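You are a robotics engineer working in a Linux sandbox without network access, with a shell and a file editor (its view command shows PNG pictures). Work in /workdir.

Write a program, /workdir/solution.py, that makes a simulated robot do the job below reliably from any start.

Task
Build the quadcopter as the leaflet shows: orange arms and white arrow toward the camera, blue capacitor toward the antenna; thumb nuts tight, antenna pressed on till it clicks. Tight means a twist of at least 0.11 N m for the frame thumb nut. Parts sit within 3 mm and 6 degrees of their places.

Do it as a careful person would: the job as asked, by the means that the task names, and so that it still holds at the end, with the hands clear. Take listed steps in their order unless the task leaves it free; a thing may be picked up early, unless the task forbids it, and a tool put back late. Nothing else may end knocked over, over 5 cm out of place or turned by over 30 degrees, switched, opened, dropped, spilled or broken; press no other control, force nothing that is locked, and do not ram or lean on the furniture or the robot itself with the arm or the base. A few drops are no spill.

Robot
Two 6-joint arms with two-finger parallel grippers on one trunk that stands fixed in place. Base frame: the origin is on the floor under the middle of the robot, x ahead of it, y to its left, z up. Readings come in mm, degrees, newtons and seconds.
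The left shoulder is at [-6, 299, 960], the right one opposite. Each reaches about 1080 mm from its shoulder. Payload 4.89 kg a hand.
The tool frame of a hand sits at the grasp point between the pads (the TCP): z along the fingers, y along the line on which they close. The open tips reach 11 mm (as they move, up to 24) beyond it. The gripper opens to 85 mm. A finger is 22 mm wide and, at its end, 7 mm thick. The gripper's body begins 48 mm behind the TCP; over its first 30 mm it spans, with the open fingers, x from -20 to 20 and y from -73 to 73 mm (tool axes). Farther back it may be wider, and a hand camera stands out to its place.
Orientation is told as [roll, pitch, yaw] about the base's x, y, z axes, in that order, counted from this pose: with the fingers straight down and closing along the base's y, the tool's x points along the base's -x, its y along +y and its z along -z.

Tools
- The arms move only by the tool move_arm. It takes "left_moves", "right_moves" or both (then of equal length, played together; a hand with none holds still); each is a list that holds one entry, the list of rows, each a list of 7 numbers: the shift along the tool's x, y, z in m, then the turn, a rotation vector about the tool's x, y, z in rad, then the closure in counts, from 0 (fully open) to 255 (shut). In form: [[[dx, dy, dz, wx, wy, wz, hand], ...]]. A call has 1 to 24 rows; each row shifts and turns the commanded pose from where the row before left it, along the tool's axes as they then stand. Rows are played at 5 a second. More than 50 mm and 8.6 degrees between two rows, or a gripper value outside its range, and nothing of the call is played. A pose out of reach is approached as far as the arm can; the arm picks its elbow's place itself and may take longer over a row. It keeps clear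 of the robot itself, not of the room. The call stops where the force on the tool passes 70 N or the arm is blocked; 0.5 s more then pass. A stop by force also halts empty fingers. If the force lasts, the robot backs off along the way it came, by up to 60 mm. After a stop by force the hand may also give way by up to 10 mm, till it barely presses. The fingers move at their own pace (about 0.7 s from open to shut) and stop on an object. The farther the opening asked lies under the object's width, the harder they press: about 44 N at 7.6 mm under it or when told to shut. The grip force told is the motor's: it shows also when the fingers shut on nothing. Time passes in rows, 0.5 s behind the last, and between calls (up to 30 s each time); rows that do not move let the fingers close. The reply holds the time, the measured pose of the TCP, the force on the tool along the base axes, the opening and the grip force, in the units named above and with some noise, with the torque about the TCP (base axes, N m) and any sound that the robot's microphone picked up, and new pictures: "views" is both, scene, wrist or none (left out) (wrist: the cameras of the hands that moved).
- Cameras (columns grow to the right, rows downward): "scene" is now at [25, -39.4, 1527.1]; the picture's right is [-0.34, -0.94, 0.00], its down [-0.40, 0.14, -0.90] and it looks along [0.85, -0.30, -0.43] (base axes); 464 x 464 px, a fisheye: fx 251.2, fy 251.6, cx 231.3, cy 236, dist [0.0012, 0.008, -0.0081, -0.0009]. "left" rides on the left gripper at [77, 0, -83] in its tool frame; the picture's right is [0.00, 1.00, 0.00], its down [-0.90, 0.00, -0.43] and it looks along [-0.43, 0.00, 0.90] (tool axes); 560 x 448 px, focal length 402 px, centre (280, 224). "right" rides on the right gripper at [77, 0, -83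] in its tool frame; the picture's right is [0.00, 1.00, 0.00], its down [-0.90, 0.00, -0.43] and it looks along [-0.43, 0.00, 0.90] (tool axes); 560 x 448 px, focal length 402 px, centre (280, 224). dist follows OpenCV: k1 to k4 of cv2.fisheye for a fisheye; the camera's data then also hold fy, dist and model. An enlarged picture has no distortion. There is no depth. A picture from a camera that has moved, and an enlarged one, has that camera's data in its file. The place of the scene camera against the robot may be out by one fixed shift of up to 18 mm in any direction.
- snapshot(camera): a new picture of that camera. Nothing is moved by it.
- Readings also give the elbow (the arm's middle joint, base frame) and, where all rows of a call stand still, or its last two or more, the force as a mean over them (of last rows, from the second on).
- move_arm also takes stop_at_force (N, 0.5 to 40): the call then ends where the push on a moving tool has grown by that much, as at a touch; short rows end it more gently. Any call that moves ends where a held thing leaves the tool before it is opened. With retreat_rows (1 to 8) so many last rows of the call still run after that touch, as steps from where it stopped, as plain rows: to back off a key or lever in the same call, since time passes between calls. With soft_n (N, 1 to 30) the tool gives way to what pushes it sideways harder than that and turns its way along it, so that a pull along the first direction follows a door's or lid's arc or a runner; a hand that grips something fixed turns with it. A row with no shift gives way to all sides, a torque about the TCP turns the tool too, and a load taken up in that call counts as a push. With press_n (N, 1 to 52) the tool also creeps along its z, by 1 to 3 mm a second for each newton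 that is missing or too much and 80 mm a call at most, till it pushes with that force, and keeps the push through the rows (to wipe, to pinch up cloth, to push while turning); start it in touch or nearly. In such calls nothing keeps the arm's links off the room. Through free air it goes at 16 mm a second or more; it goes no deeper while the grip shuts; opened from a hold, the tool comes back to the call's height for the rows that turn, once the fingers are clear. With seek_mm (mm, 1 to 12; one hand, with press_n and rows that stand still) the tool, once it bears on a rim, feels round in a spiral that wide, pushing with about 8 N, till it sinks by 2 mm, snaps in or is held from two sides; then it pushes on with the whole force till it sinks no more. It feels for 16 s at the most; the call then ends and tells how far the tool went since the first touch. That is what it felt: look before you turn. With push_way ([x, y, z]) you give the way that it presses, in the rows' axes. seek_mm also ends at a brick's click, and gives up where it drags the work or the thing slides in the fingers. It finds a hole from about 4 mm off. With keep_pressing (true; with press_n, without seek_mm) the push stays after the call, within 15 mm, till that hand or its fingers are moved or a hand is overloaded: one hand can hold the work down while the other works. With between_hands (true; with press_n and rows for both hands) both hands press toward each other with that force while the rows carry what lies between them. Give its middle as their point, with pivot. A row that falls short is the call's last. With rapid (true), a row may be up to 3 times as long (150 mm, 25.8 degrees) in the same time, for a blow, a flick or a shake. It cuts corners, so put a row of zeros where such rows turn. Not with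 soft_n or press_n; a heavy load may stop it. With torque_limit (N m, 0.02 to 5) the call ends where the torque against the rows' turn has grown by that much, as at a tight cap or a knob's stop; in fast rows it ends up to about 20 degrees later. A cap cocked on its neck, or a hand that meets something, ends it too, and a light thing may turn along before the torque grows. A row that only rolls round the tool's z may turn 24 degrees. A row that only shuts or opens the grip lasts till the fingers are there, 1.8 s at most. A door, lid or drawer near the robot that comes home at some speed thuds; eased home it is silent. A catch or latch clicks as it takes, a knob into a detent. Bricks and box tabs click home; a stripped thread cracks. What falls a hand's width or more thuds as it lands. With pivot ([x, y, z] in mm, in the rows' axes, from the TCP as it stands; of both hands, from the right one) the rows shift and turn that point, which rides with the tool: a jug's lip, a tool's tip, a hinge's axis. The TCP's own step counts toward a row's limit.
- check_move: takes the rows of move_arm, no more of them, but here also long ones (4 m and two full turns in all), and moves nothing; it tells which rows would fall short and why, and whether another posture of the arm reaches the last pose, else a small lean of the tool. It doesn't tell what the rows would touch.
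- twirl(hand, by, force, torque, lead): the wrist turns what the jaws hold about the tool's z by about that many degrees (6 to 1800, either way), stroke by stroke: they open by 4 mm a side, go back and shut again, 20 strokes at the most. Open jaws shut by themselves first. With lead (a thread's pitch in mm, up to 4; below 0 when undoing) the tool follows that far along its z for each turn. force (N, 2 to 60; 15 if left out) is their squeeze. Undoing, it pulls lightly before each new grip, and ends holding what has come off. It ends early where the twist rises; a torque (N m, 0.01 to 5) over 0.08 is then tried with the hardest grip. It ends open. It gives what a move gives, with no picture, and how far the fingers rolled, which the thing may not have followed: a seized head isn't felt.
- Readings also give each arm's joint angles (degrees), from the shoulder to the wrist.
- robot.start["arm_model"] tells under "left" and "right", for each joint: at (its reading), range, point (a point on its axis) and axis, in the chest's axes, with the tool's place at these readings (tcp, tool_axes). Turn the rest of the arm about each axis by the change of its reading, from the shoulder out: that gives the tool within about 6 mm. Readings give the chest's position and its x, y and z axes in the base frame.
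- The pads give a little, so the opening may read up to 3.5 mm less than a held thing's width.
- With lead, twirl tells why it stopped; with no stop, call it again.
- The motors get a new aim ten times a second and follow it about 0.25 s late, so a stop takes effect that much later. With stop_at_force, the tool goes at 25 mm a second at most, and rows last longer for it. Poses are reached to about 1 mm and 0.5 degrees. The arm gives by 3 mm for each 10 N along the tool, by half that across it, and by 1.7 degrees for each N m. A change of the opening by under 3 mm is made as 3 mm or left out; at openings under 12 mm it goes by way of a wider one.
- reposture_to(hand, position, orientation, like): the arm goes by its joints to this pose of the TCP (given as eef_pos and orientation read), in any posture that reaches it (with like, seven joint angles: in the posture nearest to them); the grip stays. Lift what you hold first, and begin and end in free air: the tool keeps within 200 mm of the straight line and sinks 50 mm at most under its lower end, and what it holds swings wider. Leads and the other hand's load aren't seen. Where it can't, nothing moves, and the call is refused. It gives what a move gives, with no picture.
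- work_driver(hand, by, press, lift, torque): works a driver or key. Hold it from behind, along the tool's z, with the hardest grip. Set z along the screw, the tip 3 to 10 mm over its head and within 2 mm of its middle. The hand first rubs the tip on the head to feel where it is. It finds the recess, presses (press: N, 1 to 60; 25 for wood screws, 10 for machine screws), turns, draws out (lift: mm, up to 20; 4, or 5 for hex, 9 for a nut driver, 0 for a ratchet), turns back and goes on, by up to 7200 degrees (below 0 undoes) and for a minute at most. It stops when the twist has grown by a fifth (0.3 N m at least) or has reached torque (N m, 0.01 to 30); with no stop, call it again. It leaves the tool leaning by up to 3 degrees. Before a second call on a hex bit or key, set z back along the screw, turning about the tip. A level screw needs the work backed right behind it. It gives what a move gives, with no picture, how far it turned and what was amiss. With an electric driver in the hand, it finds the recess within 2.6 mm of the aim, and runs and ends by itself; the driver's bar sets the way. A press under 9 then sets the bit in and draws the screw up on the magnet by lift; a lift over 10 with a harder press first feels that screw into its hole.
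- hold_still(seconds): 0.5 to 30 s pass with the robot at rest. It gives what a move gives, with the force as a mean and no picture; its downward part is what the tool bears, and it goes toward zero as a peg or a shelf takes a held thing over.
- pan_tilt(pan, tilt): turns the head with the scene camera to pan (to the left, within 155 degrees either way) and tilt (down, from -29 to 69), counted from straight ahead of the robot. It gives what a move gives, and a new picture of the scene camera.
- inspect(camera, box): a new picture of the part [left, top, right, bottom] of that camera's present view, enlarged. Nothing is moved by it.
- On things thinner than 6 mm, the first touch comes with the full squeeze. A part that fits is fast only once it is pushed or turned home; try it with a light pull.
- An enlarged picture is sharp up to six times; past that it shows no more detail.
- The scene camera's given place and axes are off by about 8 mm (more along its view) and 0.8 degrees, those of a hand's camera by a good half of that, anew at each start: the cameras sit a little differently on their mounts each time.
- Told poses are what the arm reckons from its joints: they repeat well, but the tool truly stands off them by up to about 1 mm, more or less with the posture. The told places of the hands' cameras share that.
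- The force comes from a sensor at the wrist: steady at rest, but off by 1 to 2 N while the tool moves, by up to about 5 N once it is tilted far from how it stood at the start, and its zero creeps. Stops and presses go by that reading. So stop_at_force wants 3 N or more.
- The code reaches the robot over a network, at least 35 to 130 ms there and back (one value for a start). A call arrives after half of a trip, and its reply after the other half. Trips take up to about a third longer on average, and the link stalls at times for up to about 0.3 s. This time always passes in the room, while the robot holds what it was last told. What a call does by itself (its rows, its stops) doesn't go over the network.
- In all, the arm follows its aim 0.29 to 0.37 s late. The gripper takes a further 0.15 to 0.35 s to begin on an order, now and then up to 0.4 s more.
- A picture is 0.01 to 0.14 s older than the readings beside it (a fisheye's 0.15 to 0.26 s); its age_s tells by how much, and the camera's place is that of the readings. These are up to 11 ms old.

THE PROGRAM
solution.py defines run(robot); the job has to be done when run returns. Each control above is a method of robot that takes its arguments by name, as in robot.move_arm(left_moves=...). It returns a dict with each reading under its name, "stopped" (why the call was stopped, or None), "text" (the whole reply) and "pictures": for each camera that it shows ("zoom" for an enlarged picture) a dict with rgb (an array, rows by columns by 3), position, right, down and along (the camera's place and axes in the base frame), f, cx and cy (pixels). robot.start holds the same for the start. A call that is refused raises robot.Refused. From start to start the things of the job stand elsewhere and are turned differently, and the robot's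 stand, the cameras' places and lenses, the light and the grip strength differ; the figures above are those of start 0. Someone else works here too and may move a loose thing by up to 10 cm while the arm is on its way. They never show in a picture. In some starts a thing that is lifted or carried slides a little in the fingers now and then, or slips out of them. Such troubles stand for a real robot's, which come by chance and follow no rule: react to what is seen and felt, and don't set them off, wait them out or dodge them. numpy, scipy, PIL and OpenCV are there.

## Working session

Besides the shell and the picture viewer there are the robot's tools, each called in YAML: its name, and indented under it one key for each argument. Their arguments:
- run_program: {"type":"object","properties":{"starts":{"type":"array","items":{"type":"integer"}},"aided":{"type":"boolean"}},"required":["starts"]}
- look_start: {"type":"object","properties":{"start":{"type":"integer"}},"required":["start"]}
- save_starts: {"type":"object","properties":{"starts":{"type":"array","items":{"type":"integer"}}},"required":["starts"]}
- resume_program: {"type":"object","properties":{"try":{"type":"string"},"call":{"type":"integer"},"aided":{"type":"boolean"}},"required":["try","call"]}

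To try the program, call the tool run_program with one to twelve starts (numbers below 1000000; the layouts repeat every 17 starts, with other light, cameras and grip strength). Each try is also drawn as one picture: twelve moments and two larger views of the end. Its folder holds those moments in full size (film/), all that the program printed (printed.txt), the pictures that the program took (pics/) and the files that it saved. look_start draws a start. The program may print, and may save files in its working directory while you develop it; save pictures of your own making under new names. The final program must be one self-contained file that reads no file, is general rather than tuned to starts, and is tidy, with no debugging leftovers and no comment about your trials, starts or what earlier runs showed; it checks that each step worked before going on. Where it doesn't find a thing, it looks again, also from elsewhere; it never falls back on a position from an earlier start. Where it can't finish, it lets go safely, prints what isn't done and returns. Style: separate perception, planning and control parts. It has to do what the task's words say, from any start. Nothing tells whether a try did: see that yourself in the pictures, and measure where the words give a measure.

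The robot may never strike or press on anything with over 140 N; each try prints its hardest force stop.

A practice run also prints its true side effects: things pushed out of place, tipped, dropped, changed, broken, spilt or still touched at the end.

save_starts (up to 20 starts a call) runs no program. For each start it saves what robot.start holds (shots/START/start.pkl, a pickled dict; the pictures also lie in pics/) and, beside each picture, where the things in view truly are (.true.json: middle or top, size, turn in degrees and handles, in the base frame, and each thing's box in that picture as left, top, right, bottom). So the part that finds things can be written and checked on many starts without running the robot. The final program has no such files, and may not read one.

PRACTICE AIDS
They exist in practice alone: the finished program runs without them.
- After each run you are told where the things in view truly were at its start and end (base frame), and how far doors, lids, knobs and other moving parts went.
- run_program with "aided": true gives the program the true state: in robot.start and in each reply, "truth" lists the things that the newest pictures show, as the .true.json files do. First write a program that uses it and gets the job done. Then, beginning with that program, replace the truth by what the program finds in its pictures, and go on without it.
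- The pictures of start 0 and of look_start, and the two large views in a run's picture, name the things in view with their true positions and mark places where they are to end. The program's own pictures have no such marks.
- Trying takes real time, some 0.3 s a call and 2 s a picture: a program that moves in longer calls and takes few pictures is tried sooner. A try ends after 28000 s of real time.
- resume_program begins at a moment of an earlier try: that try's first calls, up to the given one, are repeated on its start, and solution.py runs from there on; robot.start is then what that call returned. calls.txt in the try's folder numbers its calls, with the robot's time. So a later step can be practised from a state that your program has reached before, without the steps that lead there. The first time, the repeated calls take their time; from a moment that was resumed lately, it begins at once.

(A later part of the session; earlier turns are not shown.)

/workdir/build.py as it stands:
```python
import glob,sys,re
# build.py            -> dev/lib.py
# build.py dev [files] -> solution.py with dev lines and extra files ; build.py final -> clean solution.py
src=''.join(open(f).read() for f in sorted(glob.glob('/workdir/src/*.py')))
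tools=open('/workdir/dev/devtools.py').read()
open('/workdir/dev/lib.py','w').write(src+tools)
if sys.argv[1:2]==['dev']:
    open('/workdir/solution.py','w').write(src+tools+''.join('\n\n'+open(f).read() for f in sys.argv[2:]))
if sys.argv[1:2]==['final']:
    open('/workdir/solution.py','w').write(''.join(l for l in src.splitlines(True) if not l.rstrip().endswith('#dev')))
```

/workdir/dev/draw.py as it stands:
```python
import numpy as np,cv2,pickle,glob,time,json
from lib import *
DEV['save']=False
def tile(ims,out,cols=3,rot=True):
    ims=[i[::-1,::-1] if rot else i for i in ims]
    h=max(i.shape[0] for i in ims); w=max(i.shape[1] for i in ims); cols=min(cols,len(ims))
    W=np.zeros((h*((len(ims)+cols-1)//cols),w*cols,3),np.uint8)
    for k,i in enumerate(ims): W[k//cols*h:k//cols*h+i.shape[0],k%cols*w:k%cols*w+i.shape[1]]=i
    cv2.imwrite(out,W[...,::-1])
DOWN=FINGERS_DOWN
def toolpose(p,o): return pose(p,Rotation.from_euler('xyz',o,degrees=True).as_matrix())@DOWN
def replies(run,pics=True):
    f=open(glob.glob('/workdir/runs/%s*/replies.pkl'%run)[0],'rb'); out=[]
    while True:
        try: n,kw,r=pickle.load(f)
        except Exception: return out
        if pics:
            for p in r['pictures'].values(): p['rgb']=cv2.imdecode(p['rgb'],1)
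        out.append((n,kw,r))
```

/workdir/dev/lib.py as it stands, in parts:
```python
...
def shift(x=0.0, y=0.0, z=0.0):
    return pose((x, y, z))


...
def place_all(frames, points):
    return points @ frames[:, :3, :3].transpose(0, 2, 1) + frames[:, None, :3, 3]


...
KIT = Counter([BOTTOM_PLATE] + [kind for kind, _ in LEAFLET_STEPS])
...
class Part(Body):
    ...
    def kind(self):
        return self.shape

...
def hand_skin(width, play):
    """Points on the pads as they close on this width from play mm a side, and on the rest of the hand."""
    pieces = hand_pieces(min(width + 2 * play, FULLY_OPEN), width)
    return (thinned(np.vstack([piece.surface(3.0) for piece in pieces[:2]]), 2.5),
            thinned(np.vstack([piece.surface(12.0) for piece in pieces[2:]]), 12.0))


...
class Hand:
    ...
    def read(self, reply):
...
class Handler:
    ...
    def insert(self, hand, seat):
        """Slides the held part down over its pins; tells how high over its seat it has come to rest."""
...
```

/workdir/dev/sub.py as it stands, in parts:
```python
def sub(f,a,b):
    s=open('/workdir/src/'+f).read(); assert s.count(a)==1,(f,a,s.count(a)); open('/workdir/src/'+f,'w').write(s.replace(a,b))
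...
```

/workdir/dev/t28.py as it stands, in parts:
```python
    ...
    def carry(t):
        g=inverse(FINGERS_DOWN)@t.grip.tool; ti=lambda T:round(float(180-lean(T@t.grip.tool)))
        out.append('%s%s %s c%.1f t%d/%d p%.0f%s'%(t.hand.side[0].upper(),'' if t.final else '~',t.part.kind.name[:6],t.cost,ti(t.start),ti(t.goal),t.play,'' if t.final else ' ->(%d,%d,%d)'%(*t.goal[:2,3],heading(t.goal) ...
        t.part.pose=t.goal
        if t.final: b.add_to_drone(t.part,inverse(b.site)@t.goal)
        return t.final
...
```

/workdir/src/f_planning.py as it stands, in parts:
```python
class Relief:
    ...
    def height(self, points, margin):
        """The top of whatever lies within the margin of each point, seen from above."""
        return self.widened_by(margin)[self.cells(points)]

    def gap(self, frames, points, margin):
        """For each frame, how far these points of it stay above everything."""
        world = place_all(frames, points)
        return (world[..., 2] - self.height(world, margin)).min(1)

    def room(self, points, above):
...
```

```bash
cd /workdir && cat dev/devtools.py dev/t28.py dev/drops.py dev/begin.py dev/rp.py
```

```text
# ---------------- development tools ----------------
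import time as _time, pickle as _pickle
DEV={'n':0,'save':True,'t0':_time.time(),'robot':None}
def fmt(T): return '(%.2f %.2f %.2f y%.2f l%.2f)'%(*T[:3,3],heading(T),lean(T))
def fmte(E): return '[%.2f %.2f %.2f | %.2f %.2f %.2f]'%(*E[:3,3],*np.degrees(to_vector(E)))
def log(*a):
    r=DEV['robot']; t=' '.join(['#%d'%(r.n if r else 0),*[('%.2f'%x if isinstance(x,(float,np.floating)) else str(x)) for x in a]])
    if DEV.get('file'): DEV['file'].write(t+'\n'); DEV['file'].flush()
    elif not DEV.get('quiet'): print(t,flush=True)
def overlay(view,bodies,others=(),scale=1,reach=1.0,hand=False,gamma=0.75):
    im=(255*(np.clip(view.rgb,0,255)/255)**gamma).astype(np.uint8)
    im=cv2.resize(im,None,fx=scale,fy=scale,interpolation=cv2.INTER_CUBIC)
    P=lambda p:tuple(int(round(x)) for x in ((p+0.5)*scale-0.5)*16)
    for b in bodies:
        c=expected_contour(view,b,[o for o in list(bodies)+list(others) if o is not b],spacing=4)
        if not len(c.points): continue
        t,f,cl=find_edges(view,b.pose,c,reach); m,_,_,ps=edge_terms(view,b.pose,c,t)
        for p,ff,mm,s in zip(view.project(place(b.pose,c.points)),f,m,ps):
            col=(255,0,255) if not ff else ((0,255,0) if abs(mm)<2.5*np.hypot(.12,.4*s) else (255,255,0))
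            cv2.circle(im,P(p),14,col,-1,cv2.LINE_AA,4)
    if hand:
        for pc in view.hand.pieces:
            h=cv2.convexHull(np.clip(view.project(place(view.hand.pose,pc.vertices))*scale,-2e4,2e4).astype(np.int32)); cv2.polylines(im,[h],True,(0,255,255),1)
    return im
def show(tag,views,bodies,others=(),hand=False):
    if not DEV['save']: return
    r=DEV['robot']
    desc=lambda b:(getattr(b.shape,'name',None) or ('drone',[(q.kind.name,q.seat) for q in DEV['job'].bench.fitted]),b.pose)
    _pickle.dump(dict(tag=tag,n=r.n,views=[(v.call,v.told,v.eye.error,v.eye.gains,v.hand.pose,v.opening) for v in views],bodies=[desc(b) for b in bodies],others=[desc(b) for b in others]),r.g); r.g.flush()
    for i,v in enumerate(views):
        cv2.imwrite('o%04d_%s%d.jpg'%(r.n if r else 0,tag,i),overlay(v,bodies,others,hand=hand)[::-1,::-1,::-1])
class Spy:
    def __init__(s,robot):
        s.r=robot; s.start=robot.start; s.Refused=robot.Refused; s.n=0; s.time=0; DEV['robot']=s; s.f=open('replies.pkl','wb'); s.truth={}; s.g=open('shows.pkl','wb'); s.keep('start',{},robot.start); DEV['file']=open('log.txt','w')
    def keep(s,name,kw,r):
        r=dict(r); r['pictures']={k:{**p,'rgb':cv2.imencode('.png',p['rgb'])[1]} for k,p in (r.get('pictures') or {}).items()}
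        _pickle.dump((name,kw,r),s.f); s.f.flush()
    def __getattr__(s,name):
        def plain(**kw):
            r=getattr(s.r,name)(**kw); s.n+=1; s.keep(name,kw,r); s.truth=r.get('truth') or s.truth; s.time=r.get('time',s.time); return r
        def call(**kw):
            d=DEV.get('drop'); key=d and d[1].side+'_moves'
            if d and d[1].load and key in kw and s.time+0.2*(len(kw[key][0])-1)>d[0]:
                rows=kw[key][0]; k=max(0,int((d[0]-s.time)/0.2)); h=d[1]; c=int(255*(1-min(h.opening+9,85)/85.2)); DEV['drop']=None; DEV['drops']=DEV.get('drops',0)+1
                rows=rows[:k]+[r[:6]+[c] for r in (rows[k:k+3]+[[0.]*7]*3)[:3]]
                plain(**{**kw,key:[rows[-24:] if len(rows)<=24 else rows[:21]+rows[-3:]]}); r=dict(plain(**{key:[[[0.]*6+[255]]]})); r['stopped']='DROPPED by harness'
                log('DROP',h.load.part.kind.name,'at',r[h.side+'_eef_pos'],'opening',r[h.side+'_gripper_width']); return r
            return plain(**kw)
        return call
    def lifting(s,hand):
        rng=np.random.default_rng(); p=DEV.get('p_drop',{}); p=p.get(hand.load.part.kind.name,p.get('*',0))*0.3**DEV.get('drops',0)
        DEV['drop']=(s.time+rng.uniform(1,DEV.get('t_drop',13)),hand) if rng.random()<p else None
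NAMES={'bottom plate':BOTTOM_PLATE,'orange motor arm':ORANGE_ARM,'teal motor arm':TEAL_ARM,'standoff':STANDOFF,'clamp plate':CLAMP_PLATE,'speed controller board':SPEED_CONTROLLER,'flight controller board':FLIGHT_CONTROLLER,'nose camera':NOSE_CAMERA,'top plate':TOP_PLATE,'frame thumb nut':NUT,'tail antenna':ANTENNA}
KN={k.name:k for k in [*NAMES.values(),ARM_TRAY,PLATE_TRAY,LEAFLET]}
def state(job):
    b=job.bench
    return dict(loose=[(q.kind.name,q.pose) for q in b.loose],fitted=[(q.kind.name,q.seat) for q in b.fitted],site=b.site,outline=b.outline,fixtures=[(q.shape.name,q.pose) for q in b.fixtures],
        call=DEV['robot'].n,hands=[(h.closure,h.eye.error,h.eye.gains) for h in job.arms.hands])
def dump(job,tag): _pickle.dump(state(job),open('state_%s.pkl'%tag,'wb'))
def restore(job,d):
    b=job.bench; b.site=d['site']; b.outline=d['outline']; b.loose=[Part(KN[n],T) for n,T in d['loose']]; b.fixtures=[Body(KN[n],T) for n,T in d['fixtures']]
    for n,S in d['fitted']:
        p=Part(KN[n],S); b.loose.append(p); b.add_to_drone(p,S)
    for h,(c,e,g) in zip(job.arms.hands,d['hands']): h.closure,h.eye.error,h.eye.gains=c,e,g
def truth_of(part):
    c=[t for t in DEV['robot'].truth if NAMES.get(t['name']) is part.kind]
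    if not c: return 'no truth'
    t=min(c,key=lambda t:np.linalg.norm(np.array(t['centre'])-part.centre)); p=360/len(part.kind.turns)
    return 'err %s yaw %.0f lean %.0f/%.0f'%((part.centre-t['centre']).round(1),0 if part.kind.round else (heading(part.pose)-t['yaw']+p/2)%p-p/2,lean(part.pose),t['tilt'])
# dry run of the planner from a survey state
from rp import *
def dry(job,name):
    b=job.bench; out=[]; t0=time.time(); job.scout.find=lambda kind:None if b.of_kind(kind) else (_ for _ in ()).throw(Impasse('none '+kind.name))
    def carry(t):
        g=inverse(FINGERS_DOWN)@t.grip.tool; ti=lambda T:round(float(180-lean(T@t.grip.tool)))
        out.append('%s%s %s c%.1f t%d/%d p%.0f%s'%(t.hand.side[0].upper(),'' if t.final else '~',t.part.kind.name[:6],t.cost,ti(t.start),ti(t.goal),t.play,'' if t.final else ' ->(%d,%d,%d)'%(*t.goal[:2,3],heading(t.goal))))
        t.part.pose=t.goal
        if t.final: b.add_to_drone(t.part,inverse(b.site)@t.goal)
        return t.final
    job.carry_out=carry; DEV['quiet']=True; DEV['limit']=0; DEV['troubles']=0
    try:
        job.persist(job.place_bottom_plate)
        for kind,seat in LEAFLET_STEPS: job.persist(job.advance,kind,seat)
        res='OK'
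    except Impasse as e: res='FAIL %s'%e
    print(name,res,fmt(b.site),len(out),'%.0fs'%(time.time()-t0),' | '.join(out),flush=True)
if __name__=='__main__':
  for run in sys.argv[1:]:
    r=Rec(run,0); r.state('survey'); dry(r.job,run)
DEV['p_drop']={'*':0.65,'bottom plate':0.4}
def begin(robot,run,tag):
    robot=Spy(robot); first=_pickle.load(open('/workdir/runs/%s/replies.pkl'%run,'rb'))[2]
    robot.start={**{k:first[k] for k in('arm_model','chest position','chest axes')},**robot.start}
    if 'left_eef_pos' not in robot.start: robot.start.update(robot.hold_still(seconds=0.5))
    job=Job(robot); restore(job,_pickle.load(open('/workdir/runs/%s/state_%s.pkl'%(run,tag),'rb'))); return job
from draw import *
import sys,lib
class Fake:
    class Refused(Exception): pass
    def __init__(s,start): s.start=start; s.n=0
class Rec:
    """recorded run: views by call number"""
    def __init__(s,run,upto=10**9):
        s.dir=glob.glob('/workdir/runs/%s'%run)[0]; f=open(s.dir+'/replies.pkl','rb'); s.R=[]
        while len(s.R)<=upto:
            try: s.R.append(pickle.load(f))
            except Exception: break
        s.robot=Fake(s.R[0][2]); s.job=Job(s.robot); s.b=s.job.bench; s.H={h.side:h for h in s.job.arms.hands}; s.meta={}; s.truths={}
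        for n,(name,kw,r) in enumerate(s.R):
            if 'left_eef_pos' in r: last=r
            if name in('snapshot','inspect'): s.meta[n]=(kw['camera'],name,last)
            for t in r.get('truth') or []: s.truths.setdefault((t['name'],tuple(t['centre'])),t)
    def view(s,n):
        side,name,last=s.meta[n]; h=s.H[side]; h.read(last); p=dict(s.R[n][2]['pictures']['zoom' if name=='inspect' else side]); p['rgb']=cv2.imdecode(p['rgb'],1); s.robot.n=n
        v=h.view_from(p); v.side=side; v.kind=name; return v
    def views(s,a,b,side=None,kind=None): return [s.view(n) for n,m in s.meta.items() if a<=n<=b and side in(None,m[0]) and kind in(None,m[1])]
    def gains(s):
        vs=s.views(0,24)
        for h in s.H.values(): h.eye.gains=colour_gains([v.raw for v in vs if v.eye is h.eye])
        return vs
    def state(s,tag): restore(s.job,pickle.load(open(s.dir+'/state_%s.pkl'%tag,'rb')))
    def true(s,kind,near):
        c=[t for t in s.truths.values() if NAMES.get(t['name']) is kind]
        return min(c,key=lambda t:np.linalg.norm(np.array(t['centre'])-near)) if c else None
```

```bash
cd /workdir && cat src/c_vision.py src/cd_searching.py
```

```text
# ======================================================================================================
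# Perception
# ======================================================================================================

# How the surfaces look once the camera's colour cast is taken out; the first shade is the usual one.
SHADES = {
    "mat": [(78, 118, 97), (42, 68, 55)],
    "tray": [(178, 170, 150), (110, 104, 90)],
    "black": [(46, 46, 45), (26, 25, 24), (68, 68, 67)],
    "grey": [(135, 137, 138)],
    "white": [(232, 234, 228)],
    "steel": [(190, 190, 186), (150, 152, 148)],
    "orange": [(215, 115, 57), (145, 80, 44)],
    "teal": [(50, 145, 146), (48, 112, 113)],
    "red": [(165, 42, 35), (125, 32, 24), (82, 36, 28), (205, 55, 45), (135, 62, 52)],
    "crimson": [(168, 54, 72), (108, 42, 52), (215, 75, 100), (170, 116, 124)],
    "gold": [(170, 132, 42), (120, 95, 42), (235, 205, 92), (245, 240, 180)],
    "yellow": [(190, 158, 62)],
    "purple": [(113, 78, 162), (80, 55, 120)],
    "blue": [(56, 75, 124), (53, 62, 92), (108, 118, 160)],
    "green": [(52, 91, 63)],
}
ALIKE = [{"gold", "yellow"}, {"mat", "green"}, {"white", "steel", "grey"}]
COLOUR_AXES = np.array([[1 / 3, 1 / 3, 1 / 3], [1, -1, 0], [0.5, 0.5, -1]]) * [[0.6], [1], [1]]


def tone(rgb):
    """Brightness and two colour opponents; their differences do not depend on exposure or colour cast."""
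    return np.log(np.asarray(rgb, np.float32) + 12) @ COLOUR_AXES.T.astype(np.float32)


def colour_step(inside, outside):
    """The direction in which the tone changes on passing from the outside colour (the mat, if there is none) to
    the inside one. Brightness counts for little, since shadows and gloss change it too."""
    if "bore" in (inside, outside):
        return np.array([-1.0 if inside == "bore" else 1.0, 0, 0])
    return unit((tone(SHADES[inside][0]) - tone(SHADES[outside or "mat"][0])) * (0.15, 1, 1))


PICTURE = np.array([560.0, 448.0])
FOCAL = 401.5
CAMERA_TILT = 25.5
CAMERA_MOUNT = shift(76.7, 0, -82.9) @ turn("y", -CAMERA_TILT) @ turn("z", 90)


def cast(origin, rays, bodies):
    """For each unit ray: the range of what is met first, and its piece (None where nothing is)."""
    nearest, met = np.full(len(rays), np.inf), np.full(len(rays), None, object)
    for body in bodies:
        start, local = place(inverse(body.pose), origin), rays @ body.pose[:3, :3]
        for piece in body.pieces if body.crossed_by(start, local) else ():
            reach = piece.entry(start, local)
            closer = reach < nearest
            nearest[closer], met[closer] = reach[closer], piece
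    return nearest, met


@dataclass
class Eye:
    """What has been learnt about a hand's camera: how it sits on its mount, and its colour cast."""
    error: np.ndarray = field(default_factory=lambda: np.eye(4))
    gains: np.ndarray = field(default_factory=lambda: np.ones(3))


class View:
    """A picture, the place of the camera that took it, and the hand as it stood in the way."""

    def __init__(self, picture, eye, hand):
        left, _, right = np.linalg.svd(np.stack([picture[k] for k in ("right", "down", "along")], 1))
        self.told = pose(picture["position"], left @ right)
        self.eye = eye
        self.error = np.eye(4)      # of the arm in this posture
        self.focal = float(picture["f"])
        self.centre = np.array([picture["cx"], picture["cy"]]) - 0.5
        self.raw = picture["rgb"]
        self.size = np.array(self.raw.shape[1::-1])
        self.hand = hand

    @cached_property
    def rgb(self):
        return cv2.GaussianBlur(self.raw.astype(np.float32) * np.float32(self.eye.gains), (0, 0), 0.7)

    @property
    def pose(self):
        return self.told @ self.eye.error @ self.error

    def project(self, points):
        local = place(inverse(self.pose), points)
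        return self.centre + self.focal * local[..., :2] / np.maximum(local[..., 2:], 1.0)

    def rays(self, pixels):
        local = np.concatenate([(pixels - self.centre) / self.focal, np.ones(pixels.shape[:-1] + (1,))], -1)
        return unit(local) @ self.pose[:3, :3].T

    def on_plane(self, pixels, z):
        rays = self.rays(pixels)
        return self.pose[:3, 3] + rays * (z - self.pose[2, 3]) / np.minimum(rays[..., 2:], -1e-3)

    def holds(self, pixels, border=0):
        return ((pixels >= border) & (pixels <= self.size - 1 - border)).all(-1)

    def faces(self, body):
        """Whether any of the body lies within the picture."""
        return bool(self.holds(self.project(place(body.pose, body.shape.rough_skin))).any())

    def cast(self, pixels, bodies):
        return cast(self.pose[:3, 3], self.rays(pixels), bodies)

    def hand_mask(self, margin):
        mask = np.zeros(self.rgb.shape[:2], np.uint8)
        for piece in self.hand.pieces:
            corners = np.clip(self.project(place(self.hand.pose, piece.vertices)), -2e4, 2e4)
            cv2.fillConvexPoly(mask, cv2.convexHull(corners.astype(np.int32)), 1)
        return cv2.dilate(mask, np.ones((2 * margin + 1,) * 2, np.uint8)) > 0


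@dataclass
class Contour:
    """Points of a body's colour edges as one view should show them."""
    points: np.ndarray      # in the body's frame
    normals: np.ndarray     # in the picture, pointing out of the piece
    steps: np.ndarray       # the change of tone to expect
    weights: np.ndarray


def rims(piece, frame, view):
    """The closed lines that may show as edges: each with the sense of its outward normal, and whether it is
    the crease between a plate's lit top and its darker side."""
    pixels = view.project(place(frame, piece.vertices)).astype(np.float32)
    yield piece.vertices[cv2.convexHull(pixels, returnPoints=False).ravel()], 1, False
    if piece.holes:
        yield piece.vertices[piece.vertices[:, 2] == piece.high[2]], 1, True
    for hole in piece.holes:
        yield at_height(hole, piece.low[2]), -1, False
        yield at_height(hole, piece.high[2]), -1, False
        yield at_height(hole, piece.high[2]), -1, True


def expected_contour(view, body, others=(), spacing=5.0):
    """Walks round each piece and keeps the stretches that are in plain sight and part two colours."""
    points, normals, owners, creases = [], [], [], []
    for piece in (piece for piece in body.pieces if piece.traced):
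        for line, sense, crease in rims(piece, body.pose, view):
            line = np.vstack([line, line[:1]])
            pixels = view.project(place(body.pose, line))
            sides = np.diff(pixels, axis=0)
            run = np.r_[0, np.cumsum(np.linalg.norm(sides, axis=1) + 1e-9)]
            count = int(np.clip(run[-1] / spacing, 8, 1500))
            marks = (np.arange(count) + 0.5) * run[-1] / count
            side = np.searchsorted(run, marks) - 1
            share = (marks - run[side]) / (run[side + 1] - run[side])
            area = (pixels[:-1, 0] * sides[:, 1] - pixels[:-1, 1] * sides[:, 0]).sum()
            points.append(line[side] + share[:, None] * (line[side + 1] - line[side]))
            normals.append(unit(sides[side, ::-1] * (1, -1)) * np.sign(area) * sense)
            owners += [piece] * count
            creases += [crease] * count
    pixels = view.project(place(body.pose, np.vstack(points)))
    shown = view.holds(pixels, 4)
    points, normals, pixels = np.vstack(points)[shown], np.vstack(normals)[shown], pixels[shown]
    owners, creases = np.array(owners, object)[shown], np.array(creases)[shown]
    ranges = np.linalg.norm(place(body.pose, points) - view.pose[:3, 3], axis=1)
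    probes = np.vstack([pixels + step * normals for step in (-0.6, 0.6, -2.5, 2.5)])
    reach, met = (a.reshape(4, -1) for a in view.cast(probes, [body, view.hand, *others]))
    keep, steps = [], []
    for i, piece in enumerate(owners):
        inside, outside, deep_inside, far_outside = (None if m is None else m.colour for m in met[:, i])
        plain = met[0, i] is piece and deep_inside == inside and reach[1, i] > ranges[i] - 0.5
        if plain and creases[i] and met[3, i] is piece:
            keep.append(i)
            steps.append((inside, "bore"))
        elif plain and not creases[i] and not {outside, far_outside} & {inside, "metal", "hand"}:
            keep.append(i)
            steps.append((inside, outside))
    table = {pair: colour_step(*pair) for pair in set(steps)}
    weights = np.minimum(spacing * ranges[keep] / view.focal / 3.0, 1.0)
    return Contour(points[keep], normals[keep], np.array([table[pair] for pair in steps]).reshape(-1, 3), weights)


def find_edges(view, frame, contour, reach):
    """Looks along each normal for the expected change of tone; gives the pixels and which were found."""
    world = place(frame, contour.points)
    pixels = view.project(world)
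    scale = view.focal / np.linalg.norm(world - view.pose[:3, 3], axis=1)
    limit = np.maximum(reach * scale, 2.0)
    span = int(min(limit.max(), 70)) + 4
    offsets = np.arange(-span, span + 1)
    profile = 0
    for aside in (-1.5, 0, 1.5):
        middle = pixels + aside * contour.normals[:, ::-1] * (1, -1)
        grid = (middle[:, None] + offsets[:, None] * contour.normals[:, None]).astype(np.float32)
        profile = profile + cv2.remap(view.rgb, grid, None, cv2.INTER_LINEAR, borderMode=cv2.BORDER_REPLICATE) / 3
    along = np.einsum("nkc,nc->nk", tone(profile), contour.steps)
    contrast = along[:, :-4] - along[:, 4:]
    slope = np.linalg.norm(profile[:, 2:] - profile[:, :-2], axis=2)
    before, here, after, offsets = slope[:, :-2], slope[:, 1:-1], slope[:, 2:], offsets[2:-2]
    valid = (here >= before) & (here > after) & (contrast > 0.07) & (np.abs(offsets) <= limit[:, None])
    merit = valid * np.minimum(contrast, 0.4) * np.exp(-0.7 * (offsets / limit[:, None]) ** 2)
    best = (np.arange(len(merit)), merit.argmax(1))
    bend = np.minimum(before[best] - 2 * here[best] + after[best], -1e-6)
    offset = offsets[best[1]] + np.clip(0.5 * (before[best] - after[best]) / bend, -0.5, 0.5)
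    return pixels + offset[:, None] * contour.normals, merit[best] > 0, np.minimum(contrast[best] / 0.25, 1.0)


def edge_terms(view, frame, contour, targets):
    """Edge misses in mm, how they change with a shift and turn of the body and of the camera, and mm per pixel."""
    world = place(frame, contour.points)
    local = (world - view.pose[:3, 3]) @ view.pose[:3, :3]
    pixel_size = local[:, 2] / view.focal
    misses = ((view.project(world) - targets) * contour.normals).sum(1) * pixel_size
    in_camera = np.c_[contour.normals, -(contour.normals * local[:, :2]).sum(1) / local[:, 2]]
    in_world = in_camera @ view.pose[:3, :3].T
    by_body = np.c_[in_world, np.cross(world - frame[:3, 3], in_world)]
    return misses, by_body, -np.c_[in_camera, np.cross(local, in_camera)], pixel_size


def belief(shifts, turns, axes=np.eye(3), lever=(0, 0, 0)):
    """How firmly a pose is held to its guess, from the doubt in mm along and in degrees about these axes.
    The shifts are those of the point that lies at lever from the pose's origin."""
    frame = np.block([[np.eye(3), np.zeros((3, 3))], [np.cross(np.eye(3), lever), np.eye(3)]])
    frame = frame @ np.kron(np.eye(2), axes[:3, :3])
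    return frame @ np.diag(np.r_[np.broadcast_to(shifts, 3), np.radians(np.broadcast_to(turns, 3))] ** -2.0) @ frame.T


MOUNT_BELIEF = belief((3, 3, 7), 0.5)
POSTURE_BELIEF = belief(0.3, 0.07)
SWELL = 0.4     # pixels


def departure(frame, guess):
    return np.r_[frame[:3, 3] - guess[:3, 3], to_vector(frame[:3, :3] @ guess[:3, :3].T)]


@dataclass
class Fit:
    pose: np.ndarray
    support: float      # the share of the expected edges that lie where they should
    length: float       # how much edge that is, in mm


def fit_bodies(bodies, views, beliefs, reaches, others=(), calibrate=False):
    """Moves the bodies till their edges match the views. Blur and bevels make things look a little fatter or
    thinner, so each body's swell is fitted as well. With calibrate, so are the errors of the camera's mount and
    of the arm in each view."""
    guesses, frames, swells = [body.pose for body in bodies], [body.pose for body in bodies], np.zeros(len(bodies))
    cameras = [views[0].eye, *views] if calibrate else []
    beliefs = [*beliefs, MOUNT_BELIEF, *[POSTURE_BELIEF] * len(views)][:len(bodies) + len(cameras)]
    prior = block_diag(*beliefs, np.eye(len(bodies)) / SWELL ** 2)
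    for reach in reaches:
        matches = []
        for (v, view), (k, body) in itertools.product(enumerate(views), enumerate(bodies)):
            rest = [other.at(frame) for other, frame in zip(bodies, frames) if other is not body]
            contour = expected_contour(view, body.at(frames[k]), [*rest, *others], 5.0 if reach < 1.5 else 8.0)
            if len(contour.points):
                matches.append((v, k, contour, *find_edges(view, frames[k], contour, reach)))
        for narrowing in (0.6, 0.4, 0.3, 0.2, 0.2):
            drift = [*map(departure, frames, guesses), *(departure(camera.error, np.eye(4)) for camera in cameras)]
            normal, pull = prior.copy(), prior @ np.r_[np.ravel(drift), swells]
            agreed, expected = np.zeros(len(bodies)), np.full(len(bodies), 1e-6)
            for v, k, contour, targets, found, clarity in matches:
                misses, by_body, by_camera, pixel_size = edge_terms(views[v], frames[k], contour, targets)
                misses += swells[k] * pixel_size
                noise = np.hypot(0.12, 0.4 * pixel_size)
                weight = found * clarity * contour.weights / (1 + (misses / np.maximum(narrowing * reach, noise)) ** 2)
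                by_pose = np.zeros((len(misses), len(beliefs), 6))
                by_pose[:, k] = by_body
                if calibrate:
                    by_pose[:, len(bodies)] = by_pose[:, len(bodies) + 1 + v] = by_camera
                jacobian = np.c_[by_pose.reshape(len(misses), -1), np.outer(pixel_size, np.eye(len(bodies))[k])]
                normal += jacobian.T @ (jacobian * (weight / noise ** 2)[:, None])
                pull += jacobian.T @ (weight / noise ** 2 * misses)
                agreed[k] += contour.weights[found & (np.abs(misses) < 2.5 * noise)].sum()
                expected[k] += contour.weights.sum()
            step = -np.linalg.solve(normal, pull)
            steps, swells = step[:-len(bodies)].reshape(-1, 6), swells + step[-len(bodies):]
            frames = [pose(f[:3, 3] + s[:3], from_vector(s[3:]) @ f[:3, :3]) for f, s in zip(frames, steps)]
            for camera, s in zip(cameras, steps[len(bodies):]):
                camera.error = camera.error @ pose(s[:3], from_vector(s[3:]))
    DEV['swell'] = swells  #dev
    return [Fit(f, a / e, 3 * a) for f, a, e in zip(frames, agreed, expected)]


def fit_body(body, views, firmness, reaches, others=()):
    return fit_bodies([body], views, [firmness], reaches, others)[0]


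# A part that has fallen may lie any way round and on top of anything. It is searched for by its colours
# in several views at once.

DIRECTIONS = unit(thinned(unit(np.random.default_rng(0).normal(size=(5000, 3))), 0.26))
SAMPLES = 160


@lru_cache(maxsize=None)
def aspects(kind):
    """How a part shows from each of the directions: points spread evenly over it, their colours, and its area."""
    points, colours, areas = [], [], []
    for direction in DIRECTIONS:
        eye, across = kind.centre + 260 * direction, aligning(UP, direction)[:, :2]
        extent = (kind.vertices - kind.centre) @ across * 1.1
        spots = np.random.default_rng(0).uniform(extent.min(0), extent.max(0), (3000, 2))
        rays = unit(kind.centre + spots @ across.T - eye)
        ranges, pieces = cast(eye, rays, [Body(kind, np.eye(4))])
        hits = np.flatnonzero(np.isfinite(ranges))
        chosen = np.resize(hits, SAMPLES)
        points.append(eye + rays[chosen] * ranges[chosen, None])
        colours.append([COLOURS.index(piece.colour) for piece in pieces[chosen]])
        areas.append(np.ptp(extent, axis=0).prod() * len(hits) / len(rays))
    return np.array(points), np.array(colours), np.array(areas)


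class Clues:
    """For each colour and pixel of a sight: how much better that colour explains the pixel than the known things."""

    def __init__(self, sight, bodies):
        self.sight, shape = sight, sight.clear.shape
        pixels = np.stack(np.meshgrid(*map(np.arange, shape[::-1])), -1).reshape(-1, 2)
        ranges, pieces = sight.view.cast(sight.to_view(pixels), bodies)
        expected = np.array([piece.colour if piece else "mat" for piece in pieces]).reshape(shape)
        explained = sight.bare.copy()
        for name in np.unique(expected):
            chance = sum(sight.chances[alike] for alike in PASSES_FOR.get(name, [name]))
            near = cv2.dilate(np.uint8(expected == name), np.ones((3, 3), np.uint8))
            explained = np.maximum(explained, np.minimum(chance, 1) * near)
        self.ranges = ranges.reshape(shape)
        self.gains = np.array([cv2.GaussianBlur((sight.chances[name] - explained) * sight.clear, (0, 0), 1)
                               for name in COLOURS])
        self.gains[:, [0, -1]] = self.gains[:, :, [0, -1]] = 0

    def rays_to(self, colour):
        """Rays to the unexplained pixels of this colour."""
        rows, columns = np.nonzero(self.gains[COLOURS.index(colour)] > 0.4)
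        return self.sight.view.rays(self.sight.to_view(np.c_[columns, rows]))

    def scores(self, kind, frames):
        """For each pose of a part, the square mm that it explains, less those that it contradicts."""
        points, colours, areas = aspects(kind)
        eye = self.sight.view.pose[:3, 3]
        toward = np.einsum("ni,nij->nj", eye - frames[:, :3, 3], frames[:, :3, :3]) - kind.centre
        aspect = (toward @ DIRECTIONS.T).argmax(1)
        world = place_all(frames, points[aspect])
        pixels = np.clip(np.rint(self.sight.project(world)), 0, np.array(self.ranges.shape[::-1]) - 1).astype(int)
        where = pixels[..., 1], pixels[..., 0]
        shown = np.linalg.norm(world - eye, axis=2) < self.ranges[where] + 3
        return (self.gains[(colours[aspect], *where)] * shown).mean(1) * areas[aspect]


def lowest_points(kind, frames):
    return (frames[:, 2, :3] @ kind.vertices.T).min(1) + frames[:, 2, 3]


def scattered_poses(kind, clue, rng, count=5000):
    """Random poses, half of them in the part's usual rests, that put its key colour where the clue shows it."""
    rays = clue.rays_to(kind.key_colour)
    if not len(rays):
        return np.empty((0, 4, 4))
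    frames = np.tile(np.eye(4), (count, 1, 1))
    frames[:, :3, :3] = from_vector(rng.uniform(0, 2 * np.pi, (count, 1)) * UP) @ rng.choice(kind.rests, count)[:, :3, :3]
    frames[::2, :3, :3] = Rotation.from_quat(rng.normal(size=(count // 2, 4))).as_matrix()
    anchors = np.einsum("nij,nj->ni", frames[:, :3, :3], rng.choice(kind.key.rough_skin, count))
    heights = anchors[:, 2] - lowest_points(kind, frames) + TABLE_Z + STUD_TOP * rng.random(count) ** 2
    eye, rays = clue.sight.view.pose[:3, 3], rng.choice(rays, count)
    frames[:, :3, 3] = eye + rays * ((heights - eye[2]) / np.minimum(rays[:, 2], -0.1))[:, None] - anchors
    return frames


def likely_poses(kind, clues, allowed, count=4):
    """The poses that explain the clues best, found by climbing from random ones.
    Allowed tells of poses whether they may be taken."""
    def scores(frames):
        return np.where(allowed(frames), sum(clue.scores(kind, frames) for clue in clues), -np.inf)

    rng = np.random.default_rng()
    frames = np.vstack([scattered_poses(kind, clue, rng) for clue in clues])
    frames = frames[allowed(frames)]
    if not len(frames):
        return []
    values = scores(frames)
    spread = (kind.rough_skin - kind.centre).var(0)
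    scales = np.r_[1, 1, 1, (spread.sum() - spread) ** -0.5]
    for stride, number in zip(np.geomspace(8, 1, 30), np.geomspace(120, 24, 30).astype(int)):
        frames = frames[np.argsort(-values)[:number]]
        moves = rng.normal(size=(len(frames) * 16, 6)) * rng.random((len(frames) * 16, 6)) ** 2 * stride * scales
        moves[::16] = 0
        steps = np.tile(np.eye(4), (len(moves), 1, 1))
        steps[:, :3, :3] = from_vector(moves[:, 3:])
        steps[:, :3, 3] = moves[:, :3] + kind.centre - steps[:, :3, :3] @ kind.centre
        trials = frames[:, None] @ steps.reshape(-1, 16, 4, 4)
        results = scores(trials.reshape(-1, 4, 4)).reshape(-1, 16)
        frames, values = trials[np.arange(len(frames)), results.argmax(1)], results.max(1)
    found = []
    for k in np.argsort(-values):
        if values[k] > max(0.6 * values.max(), 30) and not any(kind.alike(frames[k], other, 6, 25) for other in found):
            found.append(frames[k])
    return found[:count]
```

```bash
cd /workdir && python3 build.py && python3 - <<'E'
import sys; sys.path.insert(0,'/workdir/dev')
s=open('/workdir/dev/t28.py').read()
s=s.replace("    def carry(t):\n","    def carry(t):\n        if isinstance(t,Drag):\n            out.append('DRAG %s %s %s'%(t.hand.side[0],t.part.kind.name[:6],t.way.round())); t.part.pose=shift(*t.way)@t.part.pose; return False\n")
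open('/workdir/dev/t28.py','w').write(s)
E
cat dev/par.sh; (timeout 560 python3 dev/t28.py 024_start19 024_start20 024_start23 023_start1 025_start8 > /tmp/a.txt 2>&1 & timeout 560 python3 dev/t28.py 023_start4 023_start7 018_start6 025_start9 025_start11 > /tmp/b.txt 2>&1; wait); cat /tmp/a.txt /tmp/b.txt
```

```text
python3 build.py; (python3 $1 0 1 2 3 4 5 6 7 8 > /tmp/a.txt 2>&1 & python3 $1 9 10 11 12 13 14 15 16 > /tmp/b.txt 2>&1; wait); cat /tmp/a.txt /tmp/b.txt
024_start19 OK (790.00 -240.00 740.00 y90.00 l0.00) 23 34s R~ bottom c0.6 t0/0 p5 ->(790,-240,90) | R orange c1.6 t0/0 p5 | R orange c1.8 t14/15 p5 | R teal m c0.3 t1/0 p5 | R teal m c3.4 t29/30 p5 | R clamp  c0.8 t5/0 p5 | R speed  c0.8 t0/0 p5 | R~ flight c5.5 t0/0 p5 ->(860,-470,-75) | R flight c2.4 t0/0 p5 | R nose c c2.4 t0/0 p5 | R stando c1.3 t0/0 p5 | R stando c1.3 t0/0 p5 | R stando c2.0 t0/0 p5 | R stando c2.2 t2/0 p5 | R top pl c0.8 t0/0 p5 | R thumb  c0.0 t0/0 p5 | R thumb  c0.0 t0/0 p5 | R~ thumb  c3.9 t12/12 p5 ->(860,-455,-14) | R thumb  c0.0 t0/0 p5 | R~ thumb  c5.1 t12/12 p5 ->(830,-440,-14) | R thumb  c0.0 t0/0 p5 | L~ antenn c3.0 t0/0 p5 ->(755,-5,-14) | R antenn c0.0 t0/0 p5
024_start20 OK (790.00 -190.00 740.00 y90.00 l0.00) 25 37s R~ bottom c0.3 t0/0 p5 ->(790,-190,90) | R orange c1.4 t3/0 p5 | L~ orange c3.8 t2/5 p5 ->(706,-35,0) | R orange c0.3 t5/0 p5 | R teal m c1.5 t14/15 p5 | L~ teal m c4.6 t1/5 p5 ->(706,-35,0) | R teal m c0.6 t5/0 p5 | R clamp  c1.4 t11/0 p5 | R speed  c0.6 t0/0 p5 | R~ flight c5.0 t0/0 p5 ->(860,-425,-59) | R flight c2.0 t0/0 p5 | L~ nose c c4.6 t0/0 p5 ->(750,55,0) | R nose c c1.3 t0/0 p5 | R stando c1.4 t0/0 p5 | R stando c1.3 t0/0 p5 | R stando c2.2 t0/0 p5 | R stando c2.9 t15/15 p5 | R top pl c1.2 t0/0 p5 | R thumb  c0.0 t0/0 p5 | R thumb  c0.0 t0/0 p5 |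 R thumb  c0.1 t0/0 p5 | R~ thumb  c3.6 t0/0 p5 ->(815,-545,-14) | R thumb  c0.0 t0/0 p5 | L~ antenn c3.4 t0/0 p5 ->(755,55,-14) | R antenn c0.0 t0/0 p5
024_start23 OK (810.00 -170.00 740.00 y105.00 l0.00) 26 27s R~ bottom c0.4 t0/0 p5 ->(810,-170,105) | R orange c3.0 t28/30 p5 | R orange c2.8 t21/15 p5 | R teal m c3.1 t2/0 p5 | L~ teal m c4.5 t2/5 p5 ->(728,30,29) | R teal m c0.5 t5/0 p5 | R clamp  c0.2 t0/0 p5 | R speed  c0.7 t0/0 p5 | R~ flight c6.9 t0/0 p5 ->(830,-395,-59) | R flight c2.4 t0/0 p5 | L~ nose c c6.4 t15/15 p5 ->(750,40,0) | R nose c c1.4 t0/0 p5 | R stando c1.3 t0/0 p5 | R stando c1.3 t0/0 p5 | R stando c2.1 t0/0 p5 | R stando c6.7 t45/45 p5 | R top pl c1.2 t0/0 p5 | R thumb  c0.0 t0/0 p5 | R~ thumb  c3.7 t0/0 p5 ->(845,-305,0) | R thumb  c0.0 t0/0 p5 | R~ thumb  c4.6 t12/12 p5 ->(860,-425,-14) | R thumb  c0.0 t0/0 p5 | R~ thumb  c4.8 t0/0 p5 ->(815,-545,-14) | R thumb  c0.0 t0/0 p5 | L~ antenn c3.2 t0/0 p5 ->(755,40,-14) | R antenn c0.0 t0/0 p5
023_start1 OK (880.00 -300.00 740.00 y90.00 l0.00) 25 22s R~ bottom c0.8 t0/0 p5 ->(880,-300,90) | R orange c0.7 t0/0 p5 | R~ orange c8.9 t15/13 p5 ->(818,-145,-30) | R orange c0.6 t5/0 p5 | R~ teal m c6.7 t24/25 p5 ->(796,-121,-45) | R teal m c0.3 t5/0 p5 | R~ teal m c10.1 t30/28 p5 ->(813,-172,-14) | R teal m c0.6 t5/0 p5 | R clamp  c0.9 t1/0 p5 | R speed  c1.3 t0/0 p5 | R~ flight c5.8 t10/10 p5 ->(845,-545,-59) | R flight c0.7 t0/0 p5 | R nose c c4.2 t30/30 p5 | R stando c1.3 t0/0 p5 | R stando c1.3 t0/0 p5 | R stando c2.0 t0/0 p5 | R stando c2.9 t15/15 p5 | R top pl c1.6 t0/0 p5 | R thumb  c0.0 t0/0 p5 | R thumb  c0.1 t0/0 p5 | R thumb  c0.4 t0/0 p5 | R~ thumb  c8.8 t24/24 p5 ->(845,-575,-30) | R thumb  c0.0 t0/0 p5 | L~ antenn c6.1 t15/15 p5 ->(845,-20,-14) | R antenn c0.2 t0/0 p5
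025_start8 OK (790.00 -280.00 740.00 y90.00 l0.00) 25 24s R~ bottom c0.5 t0/0 p5 ->(790,-280,90) | R orange c0.6 t0/0 p5 | R orange c1.5 t15/15 p5 | R teal m c0.3 t0/0 p5 | R teal m c5.9 t29/30 p5 | R clamp  c0.5 t4/0 p5 | R speed  c1.3 t0/0 p5 | R~ flight c5.3 t0/0 p5 ->(845,-500,-59) | R flight c2.1 t0/0 p5 | L~ nose c c8.8 t0/0 p5 ->(767,-22,45) | R nose c c1.4 t0/0 p5 | R stando c1.3 t0/0 p5 | R stando c1.3 t0/0 p5 | R stando c2.9 t15/15 p5 | R stando c2.9 t15/15 p5 | R top pl c0.6 t2/0 p5 | R thumb  c1.2 t0/0 p5 | R~ thumb  c3.1 t0/0 p5 ->(770,-410,-14) | R thumb  c0.0 t0/0 p5 | R~ thumb  c3.6 t0/0 p5 ->(815,-650,-30) | R thumb  c0.0 t0/0 p5 | R~ thumb  c3.7 t0/0 p5 ->(830,-530,-14) | R thumb  c0.0 t0/0 p5 | L~ antenn c3.0 t0/0 p5 ->(770,-20,-30) | R antenn c0.0 t0/0 p5
023_start4 OK (790.00 -300.00 740.00 y90.00 l0.00) 23 33s R~ bottom c0.4 t0/0 p5 ->(790,-300,90) | R orange c0.6 t1/0 p5 | R orange c0.5 t0/0 p5 | R teal m c0.3 t0/0 p5 | R teal m c3.1 t25/30 p5 | R clamp  c0.4 t1/0 p5 | R speed  c0.5 t0/0 p5 | R~ flight c4.0 t0/0 p5 ->(845,-500,-59) | R flight c0.8 t0/0 p5 | L~ antenn c0.1 t0/0 p5 ->(800,130,-14) | L~ nose c c9.6 t30/30 p5 ->(767,-16,-59) | R nose c c1.5 t0/0 p5 | R stando c1.3 t0/0 p5 | R stando c1.3 t0/0 p5 | R stando c2.0 t0/0 p5 | R stando c3.0 t15/15 p5 | R top pl c1.3 t1/0 p5 | R thumb  c0.0 t0/0 p5 | R thumb  c0.0 t0/0 p5 | R thumb  c0.0 t0/0 p5 | R~ thumb  c4.4 t12/12 p5 ->(830,-500,-14) | R thumb  c0.0 t0/0 p5 | R antenn c1.6 t15/15 p5
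023_start7 OK (740.00 -190.00 740.00 y-90.00 l0.00) 24 30s R~ bottom c0.7 t0/0 p5 ->(740,-190,-90) | R orange c0.3 t0/0 p5 | R orange c1.9 t14/15 p5 | R teal m c0.6 t1/0 p5 | L~ teal m c3.3 t2/5 p5 ->(661,-50,0) | R teal m c0.3 t5/0 p5 | R clamp  c2.1 t17/0 p5 | R speed  c0.3 t0/0 p5 | R~ flight c3.4 t0/0 p5 ->(830,-395,-59) | R flight c0.8 t0/0 p5 | L~ nose c c4.5 t0/0 p5 ->(720,40,0) | R nose c c1.4 t0/0 p5 | R stando c1.3 t0/0 p5 | R stando c1.3 t0/0 p5 | R stando c2.0 t0/0 p5 | R stando c2.1 t0/0 p5 | R top pl c0.7 t5/0 p5 | R thumb  c0.0 t0/0 p5 | R thumb  c0.0 t0/0 p5 | R thumb  c0.0 t0/0 p5 | R~ thumb  c4.3 t12/12 p5 ->(725,-305,0) | R thumb  c0.0 t0/0 p5 | L~ antenn c2.7 t0/0 p5 ->(725,40,-14) | R antenn c0.0 t0/0 p5bash:  7793 Killed                     timeout 560 python3 dev/t28.py 023_start4 023_start7 018_start6 025_start9 025_start11 > /tmp/b.txt 2>&1
```

```bash
cd /workdir && free -m; cat /sys/fs/cgroup/memory.max 2>/dev/null; cat dev/t39.py; cat > /tmp/p.py <<'E'
import sys; sys.path.insert(0,'/workdir/dev')
from rp import *
for k in KIT: print(k.name,len(k.grips),len(k.all_grips),len(k.turns),len({g.width for g in k.all_grips}),len(k.skin),len(k.rough_skin))
p,r=hand_skin(10,5); print(len(p),len(r))
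E
python3 /tmp/p.py
```

```text
               total        used        free      shared  buff/cache   available
Mem:            3984         360        3641          13         205        3624
Swap:              0           0           0
from rp import *
for k in KIT:
    if k is TEAL_ARM: continue
    t0=time.time(); g=k.all_grips; t1=time.time()
    L=[grips_at(k,n,True) for n in range(len(k.rests))]; T=[grips_at(k,n,False) for n in range(len(k.rests))]
    print(k.name,len(g),sorted(Counter(x.width for x in g).items()),'%.1f %.1f'%(t1-t0,time.time()-t1))
    for n in range(len(k.rests)): print('    from',round(lean(k.rests[n])),[ (len(T[n]&L[m]),round(min([x.cost for x in T[n]&L[m]],default=0),1)) for m in range(len(k.rests))])
bottom plate 28 12026 1 22 25534 1481
orange motor arm 124 7124 1 12 11312 648
teal motor arm 124 7124 1 12 11312 648
clamp plate 28 8902 2 11 12264 689
speed controller 84 6372 1 7 8487 340
flight controller 168 6138 1 7 6735 268
nose camera 56 5270 1 11 6225 307
standoff 28 1148 48 3 1064 66
top plate 105 7117 2 4 19287 978
thumb nut 71 823 24 5 1207 87
antenna 15 1685 24 5 3061 207
942 941
```

```bash
cd /workdir && python3 - <<'E'
import sys; sys.path.insert(0,'/workdir/dev')
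from sub import *
sub('f_planning.py','''        world = place_all(frames, points)
        return (world[..., 2] - self.height(world, margin)).min(1)
''','''        batches = (place_all(batch, points) for batch in np.array_split(frames, len(frames) // 200 + 1))
        return np.concatenate([(world[..., 2] - self.height(world, margin)).min(1) for world in batches])
''')
E
cat dev/sub.py; python3 build.py; (timeout 560 /usr/bin/time -v python3 dev/t28.py 018_start6 > /tmp/a.txt 2>&1 & timeout 560 python3 dev/t28.py 025_start9 025_start10 025_start11 > /tmp/b.txt 2>&1; wait); grep -E "start|Maxim|Err|File" /tmp/a.txt; cat /tmp/b.txt
```

```text
def sub(f,a,b):
    s=open('/workdir/src/'+f).read(); assert s.count(a)==1,(f,a,s.count(a)); open('/workdir/src/'+f,'w').write(s.replace(a,b))
def between(f,a,b,new):
    s=open('/workdir/src/'+f).read(); assert s.count(a)==1,(f,a,s.count(a)); i=s.index(a); j=s.index(b,i) if b else len(s); open('/workdir/src/'+f,'w').write(s[:i]+new+s[j:])
025_start9 FAIL none flight controller (790.00 -240.00 740.00 y-90.00 l0.00) 8 8s R~ bottom c0.2 t0/0 p5 ->(790,-240,-90) | R orange c0.3 t0/0 p5 | R orange c1.9 t15/15 p5 | R teal m c0.6 t0/0 p5 | R~ teal m c5.6 t29/25 p5 ->(743,-70,-30) | R teal m c0.3 t5/0 p5 | R clamp  c0.3 t1/0 p5 | R speed  c0.4 t0/0 p5
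025_start10 OK (840.00 -280.00 740.00 y90.00 l0.00) 25 28s R~ bottom c0.3 t0/0 p5 ->(840,-280,90) | R orange c0.6 t0/0 p5 | R~ orange c5.4 t30/25 p5 ->(773,-130,-30) | R orange c0.3 t5/0 p5 | R teal m c0.5 t0/0 p5 | R~ teal m c8.3 t15/13 p5 ->(773,-130,-30) | R teal m c0.6 t5/0 p5 | R clamp  c2.3 t13/15 p5 | R speed  c0.9 t0/0 p5 | R~ flight c5.7 t0/0 p5 ->(800,-395,-59) | R flight c1.9 t0/0 p5 | L~ antenn c1.8 t15/15 p5 ->(815,130,14) | L~ nose c c7.5 t15/15 p5 ->(812,-8,59) | R nose c c1.4 t0/0 p5 | R stando c1.3 t0/0 p5 | R stando c1.4 t0/0 p5 | R stando c2.1 t0/0 p5 | R stando c4.0 t30/30 p5 | R top pl c2.1 t1/0 p5 | R thumb  c0.0 t0/0 p5 | R thumb  c0.0 t0/0 p5 | R thumb  c0.1 t0/0 p5 | R~ thumb  c3.2 t0/0 p5 ->(800,-395,-14) | R thumb  c0.0 t0/0 p5 | R antenn c1.6 t15/15 p5
025_start11 OK (840.00 -180.00 740.00 y-90.00 l0.00) 25 21s R~ bottom c0.3 t0/0 p5 ->(840,-180,-90) | R orange c1.9 t10/15 p5 | L~ orange c8.3 t19/20 p5 ->(753,-37,-14) | R orange c0.6 t5/0 p5 | R teal m c3.2 t27/30 p5 | L~ teal m c10.1 t13/16 p5 ->(803,15,29) | R teal m c0.6 t5/0 p5 | R clamp  c0.2 t0/0 p5 | R speed  c0.7 t0/0 p5 | R~ flight c4.1 t0/0 p5 ->(815,-290,-59) | R flight c0.8 t0/0 p5 | L~ nose c c5.3 t0/0 p5 ->(810,38,14) | R nose c c1.4 t0/0 p5 | R stando c1.3 t0/0 p5 | R stando c1.3 t0/0 p5 | R stando c2.1 t0/0 p5 | R stando c3.4 t15/15 p5 | R top pl c1.2 t1/0 p5 | R thumb  c0.0 t0/0 p5 | R thumb  c0.0 t0/0 p5 | R thumb  c0.0 t0/0 p5 | R~ thumb  c7.6 t12/12 p2 ->(815,-290,0) | R thumb  c0.0 t0/0 p5 | L~ antenn c4.4 t0/0 p5 ->(815,40,-14) | R antenn c0.2 t0/0 p5
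```

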